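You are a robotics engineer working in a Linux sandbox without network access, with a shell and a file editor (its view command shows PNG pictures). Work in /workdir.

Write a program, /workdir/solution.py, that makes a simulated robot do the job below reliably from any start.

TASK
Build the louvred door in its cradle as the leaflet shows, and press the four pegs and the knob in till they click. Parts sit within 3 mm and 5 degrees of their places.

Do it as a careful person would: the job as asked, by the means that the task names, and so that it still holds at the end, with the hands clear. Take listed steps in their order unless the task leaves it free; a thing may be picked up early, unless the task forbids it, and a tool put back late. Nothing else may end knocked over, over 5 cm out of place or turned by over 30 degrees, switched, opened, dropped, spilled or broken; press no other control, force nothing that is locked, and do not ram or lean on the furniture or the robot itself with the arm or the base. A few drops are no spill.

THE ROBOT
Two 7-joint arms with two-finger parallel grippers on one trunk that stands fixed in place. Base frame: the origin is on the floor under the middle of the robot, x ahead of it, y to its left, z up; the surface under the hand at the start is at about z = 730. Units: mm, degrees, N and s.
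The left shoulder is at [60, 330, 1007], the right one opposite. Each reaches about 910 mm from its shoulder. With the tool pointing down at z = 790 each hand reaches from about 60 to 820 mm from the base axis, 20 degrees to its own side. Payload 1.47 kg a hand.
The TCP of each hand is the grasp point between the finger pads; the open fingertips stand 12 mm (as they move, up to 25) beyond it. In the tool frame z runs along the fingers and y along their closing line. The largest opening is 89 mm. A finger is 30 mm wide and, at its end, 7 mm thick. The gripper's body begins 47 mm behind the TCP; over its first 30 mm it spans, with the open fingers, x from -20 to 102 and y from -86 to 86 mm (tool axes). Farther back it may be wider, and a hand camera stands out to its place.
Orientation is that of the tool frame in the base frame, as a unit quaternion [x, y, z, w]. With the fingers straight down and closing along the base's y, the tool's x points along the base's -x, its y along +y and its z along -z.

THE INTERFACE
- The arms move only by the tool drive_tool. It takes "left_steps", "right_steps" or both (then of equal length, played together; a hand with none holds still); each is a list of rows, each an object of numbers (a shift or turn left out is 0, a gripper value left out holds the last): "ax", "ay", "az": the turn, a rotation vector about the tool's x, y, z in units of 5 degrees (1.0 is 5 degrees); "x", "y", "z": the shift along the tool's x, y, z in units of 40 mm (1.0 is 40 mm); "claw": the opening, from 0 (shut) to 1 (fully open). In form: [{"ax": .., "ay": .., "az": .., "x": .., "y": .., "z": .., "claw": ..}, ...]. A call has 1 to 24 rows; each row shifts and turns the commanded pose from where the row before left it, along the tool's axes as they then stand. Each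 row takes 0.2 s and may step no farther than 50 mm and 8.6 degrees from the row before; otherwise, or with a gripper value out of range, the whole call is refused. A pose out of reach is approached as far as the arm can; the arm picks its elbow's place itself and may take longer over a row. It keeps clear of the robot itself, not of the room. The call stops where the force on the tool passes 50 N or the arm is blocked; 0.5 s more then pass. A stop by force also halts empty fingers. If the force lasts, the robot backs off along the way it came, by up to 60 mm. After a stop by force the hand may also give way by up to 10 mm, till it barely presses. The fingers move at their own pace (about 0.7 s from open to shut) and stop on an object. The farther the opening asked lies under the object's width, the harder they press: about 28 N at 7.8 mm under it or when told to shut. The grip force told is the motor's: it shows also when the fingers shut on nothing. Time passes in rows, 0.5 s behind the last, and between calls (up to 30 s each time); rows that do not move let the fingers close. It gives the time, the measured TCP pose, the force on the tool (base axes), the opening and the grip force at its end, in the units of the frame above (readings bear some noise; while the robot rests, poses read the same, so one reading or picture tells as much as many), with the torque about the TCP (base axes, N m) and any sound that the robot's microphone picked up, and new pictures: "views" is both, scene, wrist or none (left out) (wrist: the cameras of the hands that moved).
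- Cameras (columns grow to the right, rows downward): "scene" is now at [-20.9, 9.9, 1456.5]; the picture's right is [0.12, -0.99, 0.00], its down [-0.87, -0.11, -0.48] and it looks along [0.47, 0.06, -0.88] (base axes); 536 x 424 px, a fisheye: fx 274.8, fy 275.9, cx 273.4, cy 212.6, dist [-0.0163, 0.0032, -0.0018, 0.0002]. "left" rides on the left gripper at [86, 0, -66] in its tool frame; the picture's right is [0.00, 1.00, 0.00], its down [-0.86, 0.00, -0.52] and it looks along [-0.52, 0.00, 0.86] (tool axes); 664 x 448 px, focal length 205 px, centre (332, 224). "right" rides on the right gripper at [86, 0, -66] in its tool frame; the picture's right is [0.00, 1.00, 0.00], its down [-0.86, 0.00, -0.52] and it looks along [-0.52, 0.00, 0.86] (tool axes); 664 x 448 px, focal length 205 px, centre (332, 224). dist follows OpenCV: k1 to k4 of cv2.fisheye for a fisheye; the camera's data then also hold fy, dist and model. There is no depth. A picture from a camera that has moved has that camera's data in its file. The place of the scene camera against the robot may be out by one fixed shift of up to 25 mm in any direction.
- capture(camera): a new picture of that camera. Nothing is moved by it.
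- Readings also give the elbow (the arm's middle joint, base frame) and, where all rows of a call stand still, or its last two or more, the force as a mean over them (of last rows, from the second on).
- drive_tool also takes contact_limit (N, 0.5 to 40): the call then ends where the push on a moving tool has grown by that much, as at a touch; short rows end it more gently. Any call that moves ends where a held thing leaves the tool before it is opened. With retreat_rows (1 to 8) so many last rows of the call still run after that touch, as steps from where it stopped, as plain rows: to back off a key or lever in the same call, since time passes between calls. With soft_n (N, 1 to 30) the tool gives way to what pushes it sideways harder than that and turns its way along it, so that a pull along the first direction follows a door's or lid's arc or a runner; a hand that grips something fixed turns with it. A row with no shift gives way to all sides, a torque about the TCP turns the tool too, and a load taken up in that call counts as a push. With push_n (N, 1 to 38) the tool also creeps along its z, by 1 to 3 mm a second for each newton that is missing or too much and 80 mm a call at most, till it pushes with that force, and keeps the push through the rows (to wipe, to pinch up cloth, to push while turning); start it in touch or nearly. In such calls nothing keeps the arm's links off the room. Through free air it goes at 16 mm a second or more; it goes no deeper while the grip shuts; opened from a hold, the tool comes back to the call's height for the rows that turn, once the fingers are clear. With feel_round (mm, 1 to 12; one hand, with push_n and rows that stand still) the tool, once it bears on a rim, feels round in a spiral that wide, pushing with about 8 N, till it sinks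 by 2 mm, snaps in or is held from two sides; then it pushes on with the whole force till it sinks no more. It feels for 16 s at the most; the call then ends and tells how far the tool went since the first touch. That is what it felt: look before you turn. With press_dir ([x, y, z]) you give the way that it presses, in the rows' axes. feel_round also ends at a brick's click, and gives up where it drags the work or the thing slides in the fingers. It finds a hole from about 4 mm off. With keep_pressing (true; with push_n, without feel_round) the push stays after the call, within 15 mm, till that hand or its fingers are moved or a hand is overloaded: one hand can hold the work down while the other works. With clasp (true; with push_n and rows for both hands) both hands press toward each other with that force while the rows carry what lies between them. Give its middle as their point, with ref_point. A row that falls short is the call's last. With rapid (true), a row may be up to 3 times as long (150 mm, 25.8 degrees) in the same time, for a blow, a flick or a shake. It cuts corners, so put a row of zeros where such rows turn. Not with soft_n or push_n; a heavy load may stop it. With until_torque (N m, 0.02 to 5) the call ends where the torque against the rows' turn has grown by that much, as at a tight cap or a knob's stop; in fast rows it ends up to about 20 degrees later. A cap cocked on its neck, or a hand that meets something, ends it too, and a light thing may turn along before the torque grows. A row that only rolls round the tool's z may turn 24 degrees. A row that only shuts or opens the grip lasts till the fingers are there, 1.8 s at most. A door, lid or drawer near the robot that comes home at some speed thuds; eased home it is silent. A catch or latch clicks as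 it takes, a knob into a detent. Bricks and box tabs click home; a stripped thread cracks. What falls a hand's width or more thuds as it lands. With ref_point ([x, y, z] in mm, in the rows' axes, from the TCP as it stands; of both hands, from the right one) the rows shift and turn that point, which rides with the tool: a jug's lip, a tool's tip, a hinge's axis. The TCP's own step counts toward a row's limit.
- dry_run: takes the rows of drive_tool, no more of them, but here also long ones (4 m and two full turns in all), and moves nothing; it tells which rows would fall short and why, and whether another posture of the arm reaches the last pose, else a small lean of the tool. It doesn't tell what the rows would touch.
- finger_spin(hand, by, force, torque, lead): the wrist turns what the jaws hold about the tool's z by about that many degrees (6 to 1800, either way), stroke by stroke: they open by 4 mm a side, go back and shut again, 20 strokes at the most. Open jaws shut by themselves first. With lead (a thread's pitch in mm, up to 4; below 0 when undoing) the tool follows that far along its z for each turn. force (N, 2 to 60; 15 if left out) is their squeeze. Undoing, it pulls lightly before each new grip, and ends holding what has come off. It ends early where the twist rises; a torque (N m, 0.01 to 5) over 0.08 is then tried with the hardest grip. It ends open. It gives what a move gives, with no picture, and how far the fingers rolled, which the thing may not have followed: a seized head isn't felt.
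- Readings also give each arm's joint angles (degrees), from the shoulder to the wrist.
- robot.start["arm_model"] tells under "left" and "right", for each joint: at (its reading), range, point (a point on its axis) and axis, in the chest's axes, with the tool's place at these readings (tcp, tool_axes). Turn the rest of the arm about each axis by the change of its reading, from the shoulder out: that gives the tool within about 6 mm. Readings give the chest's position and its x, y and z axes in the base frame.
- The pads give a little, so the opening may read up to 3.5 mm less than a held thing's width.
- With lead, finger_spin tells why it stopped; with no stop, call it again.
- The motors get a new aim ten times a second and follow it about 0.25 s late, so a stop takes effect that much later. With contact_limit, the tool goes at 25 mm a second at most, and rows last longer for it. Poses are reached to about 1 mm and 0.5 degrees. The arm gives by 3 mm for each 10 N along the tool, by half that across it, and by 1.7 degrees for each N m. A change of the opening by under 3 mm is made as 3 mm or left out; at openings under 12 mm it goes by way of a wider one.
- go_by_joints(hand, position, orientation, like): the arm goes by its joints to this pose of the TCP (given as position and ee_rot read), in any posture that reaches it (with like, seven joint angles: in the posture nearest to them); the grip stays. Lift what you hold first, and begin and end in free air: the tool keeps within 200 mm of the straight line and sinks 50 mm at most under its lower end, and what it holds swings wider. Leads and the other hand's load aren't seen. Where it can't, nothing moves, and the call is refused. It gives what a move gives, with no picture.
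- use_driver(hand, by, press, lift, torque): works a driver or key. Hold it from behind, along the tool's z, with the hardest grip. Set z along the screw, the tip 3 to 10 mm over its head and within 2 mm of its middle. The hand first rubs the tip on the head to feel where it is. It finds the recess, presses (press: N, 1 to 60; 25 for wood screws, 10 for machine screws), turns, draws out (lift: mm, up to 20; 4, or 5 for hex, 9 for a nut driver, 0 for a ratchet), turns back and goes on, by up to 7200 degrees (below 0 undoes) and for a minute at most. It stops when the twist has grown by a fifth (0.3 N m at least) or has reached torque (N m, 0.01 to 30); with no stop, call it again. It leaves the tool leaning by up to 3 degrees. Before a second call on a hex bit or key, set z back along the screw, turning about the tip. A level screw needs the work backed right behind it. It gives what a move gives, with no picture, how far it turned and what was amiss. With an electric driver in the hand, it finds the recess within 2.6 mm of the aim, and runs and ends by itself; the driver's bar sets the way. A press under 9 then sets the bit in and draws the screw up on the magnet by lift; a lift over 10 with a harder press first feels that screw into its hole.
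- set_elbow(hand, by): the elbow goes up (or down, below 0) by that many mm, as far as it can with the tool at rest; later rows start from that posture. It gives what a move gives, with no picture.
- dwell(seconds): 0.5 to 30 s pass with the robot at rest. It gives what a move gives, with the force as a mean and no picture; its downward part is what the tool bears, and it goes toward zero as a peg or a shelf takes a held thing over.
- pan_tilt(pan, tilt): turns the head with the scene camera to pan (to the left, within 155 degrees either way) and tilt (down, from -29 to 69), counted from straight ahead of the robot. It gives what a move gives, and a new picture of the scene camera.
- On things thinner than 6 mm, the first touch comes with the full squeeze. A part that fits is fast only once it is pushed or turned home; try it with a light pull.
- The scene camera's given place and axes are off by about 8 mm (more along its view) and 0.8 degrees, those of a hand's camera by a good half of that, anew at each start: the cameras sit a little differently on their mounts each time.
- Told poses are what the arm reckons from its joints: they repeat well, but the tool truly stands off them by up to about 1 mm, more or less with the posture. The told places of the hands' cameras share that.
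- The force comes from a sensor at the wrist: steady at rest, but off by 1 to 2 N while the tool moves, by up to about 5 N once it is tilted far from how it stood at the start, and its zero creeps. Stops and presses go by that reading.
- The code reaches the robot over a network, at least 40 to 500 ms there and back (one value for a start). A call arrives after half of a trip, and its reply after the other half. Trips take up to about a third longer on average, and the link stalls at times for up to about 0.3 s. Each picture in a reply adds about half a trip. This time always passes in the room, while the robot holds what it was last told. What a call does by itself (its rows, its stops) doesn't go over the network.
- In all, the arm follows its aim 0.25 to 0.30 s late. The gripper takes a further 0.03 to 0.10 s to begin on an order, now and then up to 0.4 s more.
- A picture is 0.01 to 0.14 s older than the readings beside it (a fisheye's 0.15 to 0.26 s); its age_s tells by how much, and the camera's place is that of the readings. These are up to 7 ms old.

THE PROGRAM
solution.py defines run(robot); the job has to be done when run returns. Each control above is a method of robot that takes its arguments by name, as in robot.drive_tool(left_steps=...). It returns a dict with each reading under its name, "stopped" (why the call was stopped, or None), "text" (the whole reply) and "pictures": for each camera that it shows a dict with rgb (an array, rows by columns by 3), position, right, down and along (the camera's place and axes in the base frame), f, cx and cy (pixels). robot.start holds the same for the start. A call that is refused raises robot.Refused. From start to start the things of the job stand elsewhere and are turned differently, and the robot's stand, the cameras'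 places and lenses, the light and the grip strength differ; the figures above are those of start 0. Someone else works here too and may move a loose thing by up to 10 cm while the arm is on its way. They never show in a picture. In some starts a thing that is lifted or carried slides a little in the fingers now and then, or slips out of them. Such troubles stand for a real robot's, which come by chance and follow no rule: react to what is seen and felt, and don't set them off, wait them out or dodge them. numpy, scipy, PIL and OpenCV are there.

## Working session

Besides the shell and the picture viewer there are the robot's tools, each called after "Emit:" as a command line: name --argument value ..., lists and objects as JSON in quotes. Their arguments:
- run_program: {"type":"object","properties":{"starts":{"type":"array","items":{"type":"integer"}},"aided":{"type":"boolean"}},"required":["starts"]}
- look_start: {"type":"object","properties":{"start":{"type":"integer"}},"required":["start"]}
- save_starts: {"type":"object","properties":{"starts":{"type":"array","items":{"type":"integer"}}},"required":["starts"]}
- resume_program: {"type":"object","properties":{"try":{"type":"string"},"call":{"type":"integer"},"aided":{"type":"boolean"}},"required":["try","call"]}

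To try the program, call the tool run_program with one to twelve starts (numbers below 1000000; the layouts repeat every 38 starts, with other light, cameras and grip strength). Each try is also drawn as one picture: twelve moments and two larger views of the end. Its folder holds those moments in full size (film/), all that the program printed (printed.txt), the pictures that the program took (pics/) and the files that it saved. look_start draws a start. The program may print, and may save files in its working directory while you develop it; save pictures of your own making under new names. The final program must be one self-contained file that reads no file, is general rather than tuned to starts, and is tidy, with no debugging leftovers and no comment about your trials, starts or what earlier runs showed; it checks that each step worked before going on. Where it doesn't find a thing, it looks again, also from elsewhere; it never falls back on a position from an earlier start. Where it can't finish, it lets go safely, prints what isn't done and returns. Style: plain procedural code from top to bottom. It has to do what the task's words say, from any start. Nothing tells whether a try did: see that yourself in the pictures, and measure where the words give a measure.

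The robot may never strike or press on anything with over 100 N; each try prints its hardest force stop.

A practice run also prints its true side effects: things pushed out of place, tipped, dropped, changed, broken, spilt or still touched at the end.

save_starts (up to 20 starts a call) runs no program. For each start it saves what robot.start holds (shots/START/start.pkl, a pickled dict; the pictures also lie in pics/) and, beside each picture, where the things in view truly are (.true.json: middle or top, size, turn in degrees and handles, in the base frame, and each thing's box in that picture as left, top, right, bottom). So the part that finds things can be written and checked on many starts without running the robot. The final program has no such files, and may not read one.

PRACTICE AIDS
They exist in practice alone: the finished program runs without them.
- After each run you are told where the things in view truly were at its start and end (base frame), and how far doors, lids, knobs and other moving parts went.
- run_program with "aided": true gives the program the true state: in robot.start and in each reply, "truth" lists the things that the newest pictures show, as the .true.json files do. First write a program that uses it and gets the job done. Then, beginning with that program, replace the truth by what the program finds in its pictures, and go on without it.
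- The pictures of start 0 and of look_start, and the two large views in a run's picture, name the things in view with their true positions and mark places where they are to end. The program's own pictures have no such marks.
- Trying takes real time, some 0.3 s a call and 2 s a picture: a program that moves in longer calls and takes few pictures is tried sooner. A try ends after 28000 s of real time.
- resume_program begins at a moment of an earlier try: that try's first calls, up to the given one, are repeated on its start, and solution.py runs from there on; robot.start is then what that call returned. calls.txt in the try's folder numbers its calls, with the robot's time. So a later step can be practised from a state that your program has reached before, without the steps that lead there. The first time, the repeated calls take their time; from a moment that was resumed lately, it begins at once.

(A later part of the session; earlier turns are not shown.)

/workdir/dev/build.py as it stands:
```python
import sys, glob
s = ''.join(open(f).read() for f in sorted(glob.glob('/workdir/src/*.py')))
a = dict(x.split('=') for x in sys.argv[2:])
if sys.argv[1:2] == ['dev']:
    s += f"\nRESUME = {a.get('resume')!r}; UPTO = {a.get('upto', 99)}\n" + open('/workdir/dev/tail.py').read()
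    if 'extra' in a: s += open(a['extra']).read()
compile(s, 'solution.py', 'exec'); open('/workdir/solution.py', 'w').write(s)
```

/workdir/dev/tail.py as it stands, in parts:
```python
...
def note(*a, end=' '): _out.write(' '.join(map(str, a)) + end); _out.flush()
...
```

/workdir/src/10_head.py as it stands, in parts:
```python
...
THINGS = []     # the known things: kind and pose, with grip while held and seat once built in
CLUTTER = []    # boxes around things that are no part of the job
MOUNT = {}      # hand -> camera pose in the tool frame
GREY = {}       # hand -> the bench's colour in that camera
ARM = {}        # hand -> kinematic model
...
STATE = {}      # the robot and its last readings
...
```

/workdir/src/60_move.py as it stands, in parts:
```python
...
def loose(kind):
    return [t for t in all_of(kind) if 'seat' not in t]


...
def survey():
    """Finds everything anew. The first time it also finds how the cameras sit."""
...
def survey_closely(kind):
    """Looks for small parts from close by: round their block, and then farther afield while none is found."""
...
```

```bash
cd /workdir; cat > dev/x3.py <<'EOF'

def work(steps, prepare):
    survey()
    pickle.dump((THINGS, CLUTTER, MOUNT, GREY, {a: b for a, b in STATE.items() if a != 'robot' and a != 'readings'}, ARM, 0), open("state0.pkl", 'wb'))
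    note(' '.join(f"{k}:{[int(100 * t.get('merit', 0)) for t in loose(k)]}" for k in ('rail', 'peg', 'knob')), end='\n')
    survey_closely('peg')
    pickle.dump((THINGS, CLUTTER, MOUNT, GREY, {a: b for a, b in STATE.items() if a != 'robot' and a != 'readings'}, ARM, 13), open("state1.pkl", 'wb'))
EOF
python dev/build.py dev extra=dev/x3.py
```

```text
(no output)
```

Emit:
run_program --starts '[11,12,13,14,15,16,17,18,19,20,21,22]' --aided true

```text
start 11: the program ran to its end; ended at 120 s after 51 calls; force stops 0; side effects: none; picture: runs/034_start11/film.png
truly, at the start (base frame, mm): hinge stile middle [373.0, 266.0, 763.0], turned -94.0 degrees; knob stile middle [305.0, 271.0, 763.0], turned -94.0 degrees; tenoned rail middle [390.0, -70.0, 820.0], turned -90.0 degrees; tenoned rail middle [390.0, -150.0, 820.0], turned -90.0 degrees; louvre slat middle [475.0, -51.0, 808.0], turned -84.0 degrees; louvre slat middle [482.0, -111.0, 808.0], turned -84.0 degrees; louvre slat middle [488.0, -170.0, 808.0], turned -84.0 degrees; louvre slat middle [544.0, -43.0, 808.0], turned -84.0 degrees; louvre slat middle [551.0, -103.0, 808.0], turned -84.0 degrees; louvre slat middle [558.0, -162.0, 808.0], turned -84.0 degrees; louvre slat middle [614.0, -35.0, 808.0], turned -84.0 degrees; louvre slat middle [621.0, -95.0, 808.0], turned -84.0 degrees; louvre slat middle [627.0, -154.0, 808.0], turned -84.0 degrees; walnut peg middle [277.0, -93.0, 736.0], turned -88.0 degrees; walnut peg middle [320.0, -72.0, 759.0], turned 90.0 degrees; walnut peg middle [388.0, -231.0, 736.0], turned 168.0 degrees
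truly, at the end (base frame, mm): hinge stile middle [373.0, 266.0, 763.0], turned -94.0 degrees; knob stile middle [305.0, 271.0, 763.0], turned -94.0 degrees; tenoned rail middle [390.0, -70.0, 820.0], turned -90.0 degrees; tenoned rail middle [390.0, -150.0, 820.0], turned -90.0 degrees; louvre slat middle [475.0, -51.0, 808.0], turned -84.0 degrees; louvre slat middle [482.0, -111.0, 808.0], turned -84.0 degrees; louvre slat middle [488.0, -170.0, 808.0], turned -84.0 degrees; louvre slat middle [544.0, -43.0, 808.0], turned -84.0 degrees; louvre slat middle [551.0, -103.0, 808.0], turned -84.0 degrees; louvre slat middle [558.0, -162.0, 808.0], turned -84.0 degrees; louvre slat middle [614.0, -35.0, 808.0], turned -84.0 degrees; louvre slat middle [621.0, -95.0, 808.0], turned -84.0 degrees; louvre slat middle [627.0, -154.0, 808.0], turned -84.0 degrees; walnut peg middle [277.0, -93.0, 736.0], turned -88.0 degrees; walnut peg middle [320.0, -72.0, 759.0], turned 90.0 degrees; walnut peg middle [388.0, -231.0, 736.0], turned 168.0 degrees

start 12: the program ran to its end; ended at 121 s after 51 calls; force stops 0; side effects: none; picture: runs/034_start12/film.png
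truly, at the start (base frame, mm): hinge stile middle [373.0, 247.0, 763.0], turned -96.0 degrees; knob stile middle [305.0, 255.0, 763.0], turned -96.0 degrees; tenoned rail middle [390.0, -20.0, 820.0], turned -90.0 degrees; tenoned rail middle [390.0, -100.0, 820.0], turned -90.0 degrees; louvre slat middle [475.0, 5.0, 808.0], turned -90.0 degrees; louvre slat middle [475.0, -55.0, 808.0], turned -90.0 degrees; louvre slat middle [475.0, -115.0, 808.0], turned -90.0 degrees; louvre slat middle [545.0, 5.0, 808.0], turned -90.0 degrees; louvre slat middle [545.0, -55.0, 808.0], turned -90.0 degrees; louvre slat middle [545.0, -115.0, 808.0], turned -90.0 degrees; louvre slat middle [615.0, 5.0, 808.0], turned -90.0 degrees; louvre slat middle [615.0, -55.0, 808.0], turned -90.0 degrees; louvre slat middle [615.0, -115.0, 808.0], turned -90.0 degrees; walnut peg middle [320.0, 16.0, 759.0], turned 90.0 degrees; walnut peg middle [274.0, -30.0, 736.0], turned -136.0 degrees; walnut peg middle [337.0, -180.0, 736.0], turned 3.0 degrees
truly, at the end (base frame, mm): hinge stile middle [373.0, 247.0, 763.0], turned -96.0 degrees; knob stile middle [305.0, 255.0, 763.0], turned -96.0 degrees; tenoned rail middle [390.0, -20.0, 820.0], turned -90.0 degrees; tenoned rail middle [390.0, -100.0, 820.0], turned -90.0 degrees; louvre slat middle [475.0, 5.0, 808.0], turned -90.0 degrees; louvre slat middle [475.0, -55.0, 808.0], turned -90.0 degrees; louvre slat middle [475.0, -115.0, 808.0], turned -90.0 degrees; louvre slat middle [545.0, 5.0, 808.0], turned -90.0 degrees; louvre slat middle [545.0, -55.0, 808.0], turned -90.0 degrees; louvre slat middle [545.0, -115.0, 808.0], turned -90.0 degrees; louvre slat middle [615.0, 5.0, 808.0], turned -90.0 degrees; louvre slat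 middle [615.0, -55.0, 808.0], turned -90.0 degrees; louvre slat middle [615.0, -115.0, 808.0], turned -90.0 degrees; walnut peg middle [320.0, 16.0, 759.0], turned 90.0 degrees; walnut peg middle [274.0, -30.0, 736.0], turned -136.0 degrees; walnut peg middle [337.0, -180.0, 736.0], turned 3.0 degrees

start 13: the program ran to its end; ended at 110 s after 54 calls; force stops 0; side effects: none; picture: runs/034_start13/film.png
truly, at the start (base frame, mm): hinge stile middle [333.0, 258.0, 763.0], turned -95.0 degrees; knob stile middle [265.0, 264.0, 763.0], turned -95.0 degrees; tenoned rail middle [340.0, -70.0, 820.0], turned -90.0 degrees; tenoned rail middle [340.0, -150.0, 820.0], turned -90.0 degrees; louvre slat middle [415.0, -72.0, 808.0], turned -86.0 degrees; louvre slat middle [420.0, -132.0, 808.0], turned -86.0 degrees; louvre slat middle [424.0, -192.0, 808.0], turned -86.0 degrees; louvre slat middle [485.0, -67.0, 808.0], turned -86.0 degrees; louvre slat middle [490.0, -127.0, 808.0], turned -86.0 degrees; louvre slat middle [494.0, -187.0, 808.0], turned -86.0 degrees; louvre slat middle [555.0, -62.0, 808.0], turned -86.0 degrees; louvre slat middle [559.0, -122.0, 808.0], turned -86.0 degrees; louvre slat middle [564.0, -182.0, 808.0], turned -86.0 degrees; walnut peg middle [270.0, -34.0, 759.0], turned 90.0 degrees; walnut peg middle [228.0, -31.0, 736.0], turned -97.0 degrees; walnut peg middle [270.0, -110.0, 759.0], turned 90.0 degrees
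truly, at the end (base frame, mm): hinge stile middle [333.0, 258.0, 763.0], turned -95.0 degrees; knob stile middle [265.0, 264.0, 763.0], turned -95.0 degrees; tenoned rail middle [340.0, -70.0, 820.0], turned -90.0 degrees; tenoned rail middle [340.0, -150.0, 820.0], turned -90.0 degrees; louvre slat middle [415.0, -72.0, 808.0], turned -86.0 degrees; louvre slat middle [420.0, -132.0, 808.0], turned -86.0 degrees; louvre slat middle [424.0, -192.0, 808.0], turned -86.0 degrees; louvre slat middle [485.0, -67.0, 808.0], turned -86.0 degrees; louvre slat middle [490.0, -127.0, 808.0], turned -86.0 degrees; louvre slat middle [494.0, -187.0, 808.0], turned -86.0 degrees; louvre slat middle [555.0, -62.0, 808.0], turned -86.0 degrees; louvre slat middle [559.0, -122.0, 808.0], turned -86.0 degrees; louvre slat middle [564.0, -182.0, 808.0], turned -86.0 degrees; walnut peg middle [270.0, -34.0, 759.0], turned 90.0 degrees; walnut peg middle [228.0, -31.0, 736.0], turned -97.0 degrees; walnut peg middle [270.0, -110.0, 759.0], turned 90.0 degrees

start 14: the program ran to its end; ended at 112 s after 52 calls; force stops 0; side effects: none; picture: runs/034_start14/film.png
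truly, at the start (base frame, mm): hinge stile middle [385.0, 259.0, 763.0], turned -81.0 degrees; knob stile middle [318.0, 248.0, 763.0], turned -81.0 degrees; tenoned rail middle [390.0, -20.0, 820.0], turned -90.0 degrees; tenoned rail middle [390.0, -100.0, 820.0], turned -90.0 degrees; louvre slat middle [486.0, -17.0, 808.0], turned -91.0 degrees; louvre slat middle [485.0, -77.0, 808.0], turned -91.0 degrees; louvre slat middle [484.0, -137.0, 808.0], turned -91.0 degrees; louvre slat middle [556.0, -19.0, 808.0], turned -91.0 degrees; louvre slat middle [555.0, -79.0, 808.0], turned -91.0 degrees; louvre slat middle [554.0, -139.0, 808.0], turned -91.0 degrees; louvre slat middle [626.0, -20.0, 808.0], turned -91.0 degrees; louvre slat middle [625.0, -80.0, 808.0], turned -91.0 degrees; louvre slat middle [624.0, -140.0, 808.0], turned -91.0 degrees; walnut peg middle [279.0, -112.0, 736.0], turned 77.0 degrees; walnut peg middle [428.0, 25.0, 736.0], turned -117.0 degrees; walnut peg middle [412.0, -177.0, 736.0], turned 168.0 degrees
truly, at the end (base frame, mm): hinge stile middle [385.0, 259.0, 763.0], turned -81.0 degrees; knob stile middle [318.0, 248.0, 763.0], turned -81.0 degrees; tenoned rail middle [390.0, -20.0, 820.0], turned -90.0 degrees; tenoned rail middle [390.0, -100.0, 820.0], turned -90.0 degrees; louvre slat middle [486.0, -17.0, 808.0], turned -91.0 degrees; louvre slat middle [485.0, -77.0, 808.0], turned -91.0 degrees; louvre slat middle [484.0, -137.0, 808.0], turned -91.0 degrees; louvre slat middle [556.0, -19.0, 808.0], turned -91.0 degrees; louvre slat middle [555.0, -79.0, 808.0], turned -91.0 degrees; louvre slat middle [554.0, -139.0, 808.0], turned -91.0 degrees; louvre slat middle [626.0, -20.0, 808.0], turned -91.0 degrees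; louvre slat middle [625.0, -80.0, 808.0], turned -91.0 degrees; louvre slat middle [624.0, -140.0, 808.0], turned -91.0 degrees; walnut peg middle [279.0, -112.0, 736.0], turned 77.0 degrees; walnut peg middle [428.0, 25.0, 736.0], turned -117.0 degrees; walnut peg middle [412.0, -177.0, 736.0], turned 168.0 degrees

start 15: the program ran to its end; ended at 105 s after 49 calls; force stops 0; side effects: none; picture: runs/034_start15/film.png
truly, at the start (base frame, mm): hinge stile middle [419.0, 193.0, 763.0], turned -90.0 degrees; knob stile middle [351.0, 192.0, 763.0], turned -90.0 degrees; tenoned rail middle [444.0, -115.0, 820.0], turned -91.0 degrees; tenoned rail middle [478.0, -224.0, 769.0], turned 180.0 degrees; louvre slat middle [522.0, -100.0, 808.0], turned -90.0 degrees; louvre slat middle [522.0, -160.0, 808.0], turned -90.0 degrees; louvre slat middle [522.0, -220.0, 808.0], turned -90.0 degrees; louvre slat middle [592.0, -100.0, 808.0], turned -90.0 degrees; louvre slat middle [592.0, -160.0, 808.0], turned -90.0 degrees; louvre slat middle [592.0, -220.0, 808.0], turned -90.0 degrees; louvre slat middle [662.0, -101.0, 808.0], turned -90.0 degrees; louvre slat middle [662.0, -161.0, 808.0], turned -90.0 degrees; louvre slat middle [662.0, -221.0, 808.0], turned -90.0 degrees; walnut peg middle [332.0, -116.0, 736.0], turned 137.0 degrees; walnut peg middle [374.0, -116.0, 759.0], turned 89.0 degrees; walnut peg middle [373.0, -154.0, 759.0], turned 89.0 degrees
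truly, at the end (base frame, mm): hinge stile middle [419.0, 193.0, 763.0], turned -90.0 degrees; knob stile middle [351.0, 192.0, 763.0], turned -90.0 degrees; tenoned rail middle [444.0, -115.0, 820.0], turned -91.0 degrees; tenoned rail middle [478.0, -224.0, 769.0], turned 180.0 degrees; louvre slat middle [522.0, -100.0, 808.0], turned -90.0 degrees; louvre slat middle [522.0, -160.0, 808.0], turned -90.0 degrees; louvre slat middle [522.0, -220.0, 808.0], turned -90.0 degrees; louvre slat middle [592.0, -100.0, 808.0], turned -90.0 degrees; louvre slat middle [592.0, -160.0, 808.0], turned -90.0 degrees; louvre slat middle [592.0, -220.0, 808.0], turned -90.0 degrees; louvre slat middle [662.0, -101.0, 808.0], turned -90.0 degrees; louvre slat middle [662.0, -161.0, 808.0], turned -90.0 degrees; louvre slat middle [662.0, -221.0, 808.0], turned -90.0 degrees; walnut peg middle [332.0, -116.0, 736.0], turned 137.0 degrees; walnut peg middle [374.0, -116.0, 759.0], turned 89.0 degrees; walnut peg middle [373.0, -154.0, 759.0], turned 89.0 degrees

start 16: the program ran to its end; ended at 119 s after 54 calls; force stops 0; side effects: none; picture: runs/034_start16/film.png
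truly, at the start (base frame, mm): hinge stile middle [336.0, 271.0, 763.0], turned -96.0 degrees; knob stile middle [269.0, 279.0, 763.0], turned -96.0 degrees; tenoned rail middle [340.0, -70.0, 820.0], turned -90.0 degrees; tenoned rail middle [340.0, -150.0, 820.0], turned -90.0 degrees; louvre slat middle [437.0, -62.0, 808.0], turned -91.0 degrees; louvre slat middle [436.0, -122.0, 808.0], turned -91.0 degrees; louvre slat middle [435.0, -182.0, 808.0], turned -91.0 degrees; louvre slat middle [507.0, -63.0, 808.0], turned -91.0 degrees; louvre slat middle [506.0, -123.0, 808.0], turned -91.0 degrees; louvre slat middle [505.0, -183.0, 808.0], turned -91.0 degrees; louvre slat middle [577.0, -64.0, 808.0], turned -91.0 degrees; louvre slat middle [576.0, -124.0, 808.0], turned -91.0 degrees; louvre slat middle [575.0, -184.0, 808.0], turned -91.0 degrees; walnut peg middle [229.0, -81.0, 736.0], turned 67.0 degrees; walnut peg middle [225.0, -164.0, 736.0], turned 99.0 degrees; walnut peg middle [330.0, -247.0, 736.0], turned -138.0 degrees
truly, at the end (base frame, mm): hinge stile middle [336.0, 271.0, 763.0], turned -96.0 degrees; knob stile middle [269.0, 279.0, 763.0], turned -96.0 degrees; tenoned rail middle [340.0, -70.0, 820.0], turned -90.0 degrees; tenoned rail middle [340.0, -150.0, 820.0], turned -90.0 degrees; louvre slat middle [437.0, -62.0, 808.0], turned -91.0 degrees; louvre slat middle [436.0, -122.0, 808.0], turned -91.0 degrees; louvre slat middle [435.0, -182.0, 808.0], turned -91.0 degrees; louvre slat middle [507.0, -63.0, 808.0], turned -91.0 degrees; louvre slat middle [506.0, -123.0, 808.0], turned -91.0 degrees; louvre slat middle [505.0, -183.0, 808.0], turned -91.0 degrees; louvre slat middle [577.0, -64.0, 808.0], turned -91.0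 degrees; louvre slat middle [576.0, -124.0, 808.0], turned -91.0 degrees; louvre slat middle [575.0, -184.0, 808.0], turned -91.0 degrees; walnut peg middle [229.0, -81.0, 736.0], turned 67.0 degrees; walnut peg middle [225.0, -164.0, 736.0], turned 99.0 degrees; walnut peg middle [330.0, -247.0, 736.0], turned -138.0 degrees

start 17: the program ran to its end; ended at 131 s after 50 calls; force stops 0; side effects: none; picture: runs/034_start17/film.png
truly, at the start (base frame, mm): hinge stile middle [476.0, 335.0, 763.0], turned -100.0 degrees; knob stile middle [409.0, 348.0, 763.0], turned -100.0 degrees; tenoned rail middle [490.0, -20.0, 820.0], turned -90.0 degrees; tenoned rail middle [535.0, -256.0, 744.0], turned 179.0 degrees; louvre slat middle [581.0, -31.0, 808.0], turned -86.0 degrees; louvre slat middle [585.0, -91.0, 808.0], turned -86.0 degrees; louvre slat middle [589.0, -151.0, 808.0], turned -86.0 degrees; louvre slat middle [651.0, -27.0, 808.0], turned -86.0 degrees; louvre slat middle [655.0, -86.0, 808.0], turned -86.0 degrees; louvre slat middle [659.0, -146.0, 808.0], turned -86.0 degrees; louvre slat middle [720.0, -22.0, 808.0], turned -86.0 degrees; louvre slat middle [725.0, -82.0, 808.0], turned -86.0 degrees; louvre slat middle [729.0, -142.0, 808.0], turned -86.0 degrees; walnut peg middle [521.0, 32.0, 736.0], turned -171.0 degrees; walnut peg middle [382.0, 23.0, 736.0], turned -93.0 degrees; walnut peg middle [420.0, -60.0, 759.0], turned 90.0 degrees
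truly, at the end (base frame, mm): hinge stile middle [476.0, 335.0, 763.0], turned -100.0 degrees; knob stile middle [409.0, 348.0, 763.0], turned -100.0 degrees; tenoned rail middle [490.0, -20.0, 820.0], turned -90.0 degrees; tenoned rail middle [535.0, -256.0, 744.0], turned 179.0 degrees; louvre slat middle [581.0, -31.0, 808.0], turned -86.0 degrees; louvre slat middle [585.0, -91.0, 808.0], turned -86.0 degrees; louvre slat middle [589.0, -151.0, 808.0], turned -86.0 degrees; louvre slat middle [651.0, -27.0, 808.0], turned -86.0 degrees; louvre slat middle [655.0, -86.0, 808.0], turned -86.0 degrees; walnut peg middle [521.0, 32.0, 736.0], turned -171.0 degrees; walnut peg middle [382.0, 23.0, 736.0], turned -93.0 degrees; walnut peg middle [420.0, -60.0, 759.0], turned 90.0 degrees; walnut peg middle [420.0, -98.0, 759.0], turned 90.0 degrees; white knob middle [420.0, -136.0, 766.0], turned 90.0 degrees; door cradle middle [615.0, 260.0, 845.0], turned -90.0 degrees; rail holder middle [455.0, -60.0, 745.0], turned -90.0 degrees

start 18: the program ran to its end; ended at 108 s after 49 calls; force stops 0; side effects: none; picture: runs/034_start18/film.png
truly, at the start (base frame, mm): hinge stile middle [429.0, 150.0, 763.0], turned -84.0 degrees; knob stile middle [361.0, 143.0, 763.0], turned -84.0 degrees; tenoned rail middle [440.0, -120.0, 820.0], turned -90.0 degrees; tenoned rail middle [378.0, -308.0, 764.0], turned -169.0 degrees; louvre slat middle [532.0, -94.0, 808.0], turned -88.0 degrees; louvre slat middle [535.0, -154.0, 808.0], turned -88.0 degrees; louvre slat middle [537.0, -214.0, 808.0], turned -88.0 degrees; louvre slat middle [602.0, -91.0, 808.0], turned -88.0 degrees; louvre slat middle [605.0, -151.0, 808.0], turned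 -88.0 degrees; louvre slat middle [607.0, -211.0, 808.0], turned -88.0 degrees; louvre slat middle [672.0, -88.0, 808.0], turned -88.0 degrees; louvre slat middle [675.0, -148.0, 808.0], turned -88.0 degrees; louvre slat middle [677.0, -208.0, 808.0], turned -88.0 degrees; walnut peg middle [338.0, -260.0, 736.0], turned -20.0 degrees; walnut peg middle [370.0, -122.0, 759.0], turned 90.0 degrees; walnut peg middle [370.0, -160.0, 759.0], turned 90.0 degrees
truly, at the end (base frame, mm): hinge stile middle [429.0, 150.0, 763.0], turned -84.0 degrees; knob stile middle [361.0, 143.0, 763.0], turned -84.0 degrees; tenoned rail middle [440.0, -120.0, 820.0], turned -90.0 degrees; tenoned rail middle [378.0, -308.0, 764.0], turned -169.0 degrees; louvre slat middle [532.0, -94.0, 808.0], turned -88.0 degrees; louvre slat middle [535.0, -154.0, 808.0], turned -88.0 degrees; louvre slat middle [537.0, -214.0, 808.0], turned -88.0 degrees; louvre slat middle [602.0, -91.0, 808.0], turned -88.0 degrees; louvre slat middle [605.0, -151.0, 808.0], turned -88.0 degrees; louvre slat middle [607.0, -211.0, 808.0], turned -88.0 degrees; louvre slat middle [672.0, -88.0, 808.0], turned -88.0 degrees; louvre slat middle [675.0, -148.0, 808.0], turned -88.0 degrees; walnut peg middle [338.0, -260.0, 736.0], turned -20.0 degrees; walnut peg middle [370.0, -122.0, 759.0], turned 90.0 degrees; walnut peg middle [370.0, -160.0, 759.0], turned 90.0 degrees; walnut peg middle [370.0, -198.0, 759.0], turned 90.0 degrees

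start 19: the program ran to its end; ended at 110 s after 49 calls; force stops 0; side effects: none; picture: runs/034_start19/film.png
truly, at the start (base frame, mm): hinge stile middle [427.0, 182.0, 763.0], turned -87.0 degrees; knob stile middle [359.0, 178.0, 763.0], turned -87.0 degrees; tenoned rail middle [504.0, -229.0, 810.0], turned -76.0 degrees; tenoned rail middle [407.0, -399.0, 750.0], turned 30.0 degrees; louvre slat middle [533.0, -142.0, 808.0], turned -89.0 degrees; louvre slat middle [538.0, -201.0, 809.0], turned -89.0 degrees; louvre slat middle [534.0, -262.0, 808.0], turned -89.0 degrees; louvre slat middle [603.0, -141.0, 808.0], turned -89.0 degrees; louvre slat middle [604.0, -201.0, 808.0], turned -89.0 degrees; louvre slat middle [605.0, -261.0, 808.0], turned -89.0 degrees; louvre slat middle [673.0, -140.0, 808.0], turned -89.0 degrees; louvre slat middle [674.0, -200.0, 808.0], turned -89.0 degrees; louvre slat middle [675.0, -260.0, 808.0], turned -89.0 degrees; walnut peg middle [476.0, -306.0, 736.0], turned -155.0 degrees; walnut peg middle [370.0, -172.0, 759.0], turned 90.0 degrees; walnut peg middle [377.0, -339.0, 736.0], turned -94.0 degrees
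truly, at the end (base frame, mm): hinge stile middle [427.0, 182.0, 763.0], turned -87.0 degrees; knob stile middle [359.0, 178.0, 763.0], turned -87.0 degrees; tenoned rail middle [504.0, -229.0, 810.0], turned -76.0 degrees; tenoned rail middle [407.0, -399.0, 750.0], turned 30.0 degrees; louvre slat middle [533.0, -142.0, 808.0], turned -89.0 degrees; louvre slat middle [538.0, -201.0, 809.0], turned -89.0 degrees; louvre slat middle [534.0, -262.0, 808.0], turned -89.0 degrees; louvre slat middle [603.0, -141.0, 808.0], turned -89.0 degrees; louvre slat middle [604.0, -201.0, 808.0], turned -89.0 degrees; louvre slat middle [605.0, -261.0, 808.0], turned -89.0 degrees; louvre slat middle [674.0, -200.0, 808.0], turned -89.0 degrees; louvre slat middle [675.0, -260.0, 808.0], turned -89.0 degrees; walnut peg middle [370.0, -172.0, 759.0], turned 90.0 degrees; walnut peg middle [377.0, -339.0, 736.0], turned -94.0 degrees; walnut peg middle [370.0, -248.0, 759.0], turned 90.0 degrees; white knob middle [370.0, -286.0, 766.0], turned 90.0 degrees

start 20: the program ran to its end; ended at 109 s after 51 calls; force stops 0; side effects: none; picture: runs/034_start20/film.png
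truly, at the start (base frame, mm): hinge stile middle [370.0, 289.0, 763.0], turned -90.0 degrees; knob stile middle [302.0, 289.0, 763.0], turned -90.0 degrees; tenoned rail middle [390.0, -70.0, 820.0], turned -90.0 degrees; tenoned rail middle [390.0, -150.0, 820.0], turned -90.0 degrees; louvre slat middle [478.0, -66.0, 808.0], turned -84.0 degrees; louvre slat middle [484.0, -126.0, 808.0], turned -84.0 degrees; louvre slat middle [491.0, -186.0, 808.0], turned -84.0 degrees; louvre slat middle [548.0, -59.0, 808.0], turned -84.0 degrees; louvre slat middle [554.0, -118.0, 808.0], turned -84.0 degrees; louvre slat middle [560.0, -178.0, 808.0], turned -84.0 degrees; louvre slat middle [617.0, -51.0, 808.0], turned -84.0 degrees; louvre slat middle [624.0, -111.0, 808.0], turned -84.0 degrees; louvre slat middle [630.0, -170.0, 808.0], turned -84.0 degrees; walnut peg middle [277.0, -24.0, 736.0], turned 83.0 degrees; walnut peg middle [274.0, -139.0, 736.0], turned -124.0 degrees; walnut peg middle [320.0, -110.0, 759.0], turned 90.0 degrees
truly, at the end (base frame, mm): hinge stile middle [370.0, 289.0, 763.0], turned -90.0 degrees; knob stile middle [302.0, 289.0, 763.0], turned -90.0 degrees; tenoned rail middle [390.0, -70.0, 820.0], turned -90.0 degrees; tenoned rail middle [390.0, -150.0, 820.0], turned -90.0 degrees; louvre slat middle [478.0, -66.0, 808.0], turned -84.0 degrees; louvre slat middle [484.0, -126.0, 808.0], turned -84.0 degrees; louvre slat middle [491.0, -186.0, 808.0], turned -84.0 degrees; louvre slat middle [548.0, -59.0, 808.0], turned -84.0 degrees; louvre slat middle [554.0, -118.0, 808.0], turned -84.0 degrees; louvre slat middle [560.0, -178.0, 808.0], turned -84.0 degrees; louvre slat middle [617.0, -51.0, 808.0], turned -84.0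 degrees; louvre slat middle [624.0, -111.0, 808.0], turned -84.0 degrees; louvre slat middle [630.0, -170.0, 808.0], turned -84.0 degrees; walnut peg middle [277.0, -24.0, 736.0], turned 83.0 degrees; walnut peg middle [274.0, -139.0, 736.0], turned -124.0 degrees; walnut peg middle [320.0, -110.0, 759.0], turned 90.0 degrees

start 21: the program ran to its end; ended at 130 s after 55 calls; force stops 0; side effects: none; picture: runs/034_start21/film.png
truly, at the start (base frame, mm): hinge stile middle [325.0, 230.0, 763.0], turned -91.0 degrees; knob stile middle [257.0, 231.0, 763.0], turned -91.0 degrees; tenoned rail middle [340.0, -70.0, 820.0], turned -90.0 degrees; tenoned rail middle [340.0, -150.0, 820.0], turned -90.0 degrees; louvre slat middle [414.0, -62.0, 808.0], turned -89.0 degrees; louvre slat middle [415.0, -122.0, 808.0], turned -89.0 degrees; louvre slat middle [416.0, -182.0, 808.0], turned -89.0 degrees; louvre slat middle [484.0, -61.0, 808.0], turned -89.0 degrees; louvre slat middle [485.0, -121.0, 808.0], turned -89.0 degrees; louvre slat middle [486.0, -181.0, 808.0], turned -89.0 degrees; louvre slat middle [554.0, -60.0, 808.0], turned -89.0 degrees; louvre slat middle [555.0, -120.0, 808.0], turned -89.0 degrees; louvre slat middle [556.0, -180.0, 808.0], turned -89.0 degrees; walnut peg middle [270.0, -34.0, 759.0], turned 90.0 degrees; walnut peg middle [270.0, -72.0, 759.0], turned 90.0 degrees; walnut peg middle [270.0, -110.0, 759.0], turned 90.0 degrees
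truly, at the end (base frame, mm): hinge stile middle [325.0, 230.0, 763.0], turned -91.0 degrees; knob stile middle [257.0, 231.0, 763.0], turned -91.0 degrees; tenoned rail middle [340.0, -70.0, 820.0], turned -90.0 degrees; tenoned rail middle [340.0, -150.0, 820.0], turned -90.0 degrees; louvre slat middle [414.0, -62.0, 808.0], turned -89.0 degrees; louvre slat middle [415.0, -122.0, 808.0], turned -89.0 degrees; louvre slat middle [416.0, -182.0, 808.0], turned -89.0 degrees; louvre slat middle [484.0, -61.0, 808.0], turned -89.0 degrees; louvre slat middle [485.0, -121.0, 808.0], turned -89.0 degrees; louvre slat middle [486.0, -181.0, 808.0], turned -89.0 degrees; louvre slat middle [554.0, -60.0, 808.0], turned -89.0 degrees; louvre slat middle [555.0, -120.0, 808.0], turned -89.0 degrees; louvre slat middle [556.0, -180.0, 808.0], turned -89.0 degrees; walnut peg middle [270.0, -34.0, 759.0], turned 90.0 degrees; walnut peg middle [270.0, -72.0, 759.0], turned 90.0 degrees; walnut peg middle [270.0, -110.0, 759.0], turned 90.0 degrees

start 22: the program ran to its end; ended at 111 s after 51 calls; force stops 0; side effects: none; picture: runs/034_start22/film.png
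truly, at the start (base frame, mm): hinge stile middle [431.0, 274.0, 763.0], turned -86.0 degrees; knob stile middle [363.0, 269.0, 763.0], turned -86.0 degrees; tenoned rail middle [440.0, -20.0, 820.0], turned -90.0 degrees; tenoned rail middle [381.0, -185.0, 744.0], turned -81.0 degrees; louvre slat middle [530.0, -5.0, 808.0], turned -90.0 degrees; louvre slat middle [530.0, -65.0, 808.0], turned -90.0 degrees; louvre slat middle [530.0, -125.0, 808.0], turned -90.0 degrees; louvre slat middle [600.0, -5.0, 808.0], turned -90.0 degrees; louvre slat middle [600.0, -65.0, 808.0], turned -90.0 degrees; louvre slat middle [600.0, -125.0, 808.0], turned -90.0 degrees; louvre slat middle [670.0, -5.0, 808.0], turned -90.0 degrees; louvre slat middle [670.0, -65.0, 808.0], turned -90.0 degrees; louvre slat middle [670.0, -125.0, 808.0], turned -90.0 degrees; walnut peg middle [478.0, -12.0, 736.0], turned -103.0 degrees; walnut peg middle [370.0, -22.0, 759.0], turned 90.0 degrees; walnut peg middle [370.0, -60.0, 759.0], turned 90.0 degrees
truly, at the end (base frame, mm): hinge stile middle [431.0, 274.0, 763.0], turned -86.0 degrees; knob stile middle [363.0, 269.0, 763.0], turned -86.0 degrees; tenoned rail middle [440.0, -20.0, 820.0], turned -90.0 degrees; tenoned rail middle [381.0, -185.0, 744.0], turned -81.0 degrees; louvre slat middle [530.0, -5.0, 808.0], turned -90.0 degrees; louvre slat middle [530.0, -65.0, 808.0], turned -90.0 degrees; louvre slat middle [530.0, -125.0, 808.0], turned -90.0 degrees; louvre slat middle [600.0, -5.0, 808.0], turned -90.0 degrees; louvre slat middle [600.0, -65.0, 808.0], turned -90.0 degrees; louvre slat middle [600.0, -125.0, 808.0], turned -90.0 degrees; louvre slat middle [670.0, -5.0, 808.0], turned -90.0 degrees; louvre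 slat middle [670.0, -65.0, 808.0], turned -90.0 degrees; louvre slat middle [670.0, -125.0, 808.0], turned -90.0 degrees; walnut peg middle [478.0, -12.0, 736.0], turned -103.0 degrees; walnut peg middle [370.0, -22.0, 759.0], turned 90.0 degrees; walnut peg middle [370.0, -60.0, 759.0], turned 90.0 degrees
```

```bash
cd /workdir; for d in runs/034*; do echo ${d#runs/034_} $(cat $d/out.txt | sed 's/survey t=[0-9]* //; s/cradle([^)]*)//; s/end t=.*//' | cut -c1-200); done
```

```text
start11 cpu=37 rail:[80, 81] peg:[75, 75, 78, 72] knob:[70] close [63, 60, 85, 73]
start12 cpu=37 rail:[75, 75] peg:[77, 79, 81, 67] knob:[60] close peg:3 [62, 60, 70]
start13 cpu=38 rail:[76, 76] peg:[80, 73, 78, 61] knob:[62] close [70, 66, 79, 60]
start14 cpu=36 peg:3 rail:[77, 72] peg:[79, 72, 60] knob:[64] close peg:2 [64, 82]
start15 cpu=40 rail:[80, 84] peg:[74, 77, 79, 64] knob:[63] close [61, 62, 59, 65]
start16 cpu=36 rail:[78, 75] peg:[75, 73, 59, 53] knob:[60] close [59, 71, 66, 58]
start17 cpu=39 peg:3 rail:[82, 84] peg:[80, 78, 71] knob:[66] close peg:3 [63, 61, 73]
start18 cpu=40 rail:1 rail:[83] peg:[75, 77, 82, 54] knob:[42] close rail:1 [56, 58, 59, 44]
start19 cpu=40 rail:1 peg:3 rail:[79] peg:[71, 76, 71] knob:[56] close rail:1 [59, 61, 75, 71]
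start20 cpu=39 rail:[80, 78] peg:[73, 73, 71, 71] knob:[73] close [56, 81, 78, 47]
start21 cpu=33 rail:[75, 76] peg:[76, 75, 73, 75] knob:[68] close [56, 71, 62, 63]
start22 cpu=41 rail:[74, 78] peg:[80, 79, 80, 60] knob:[67] close [65, 67, 61, 65]
```

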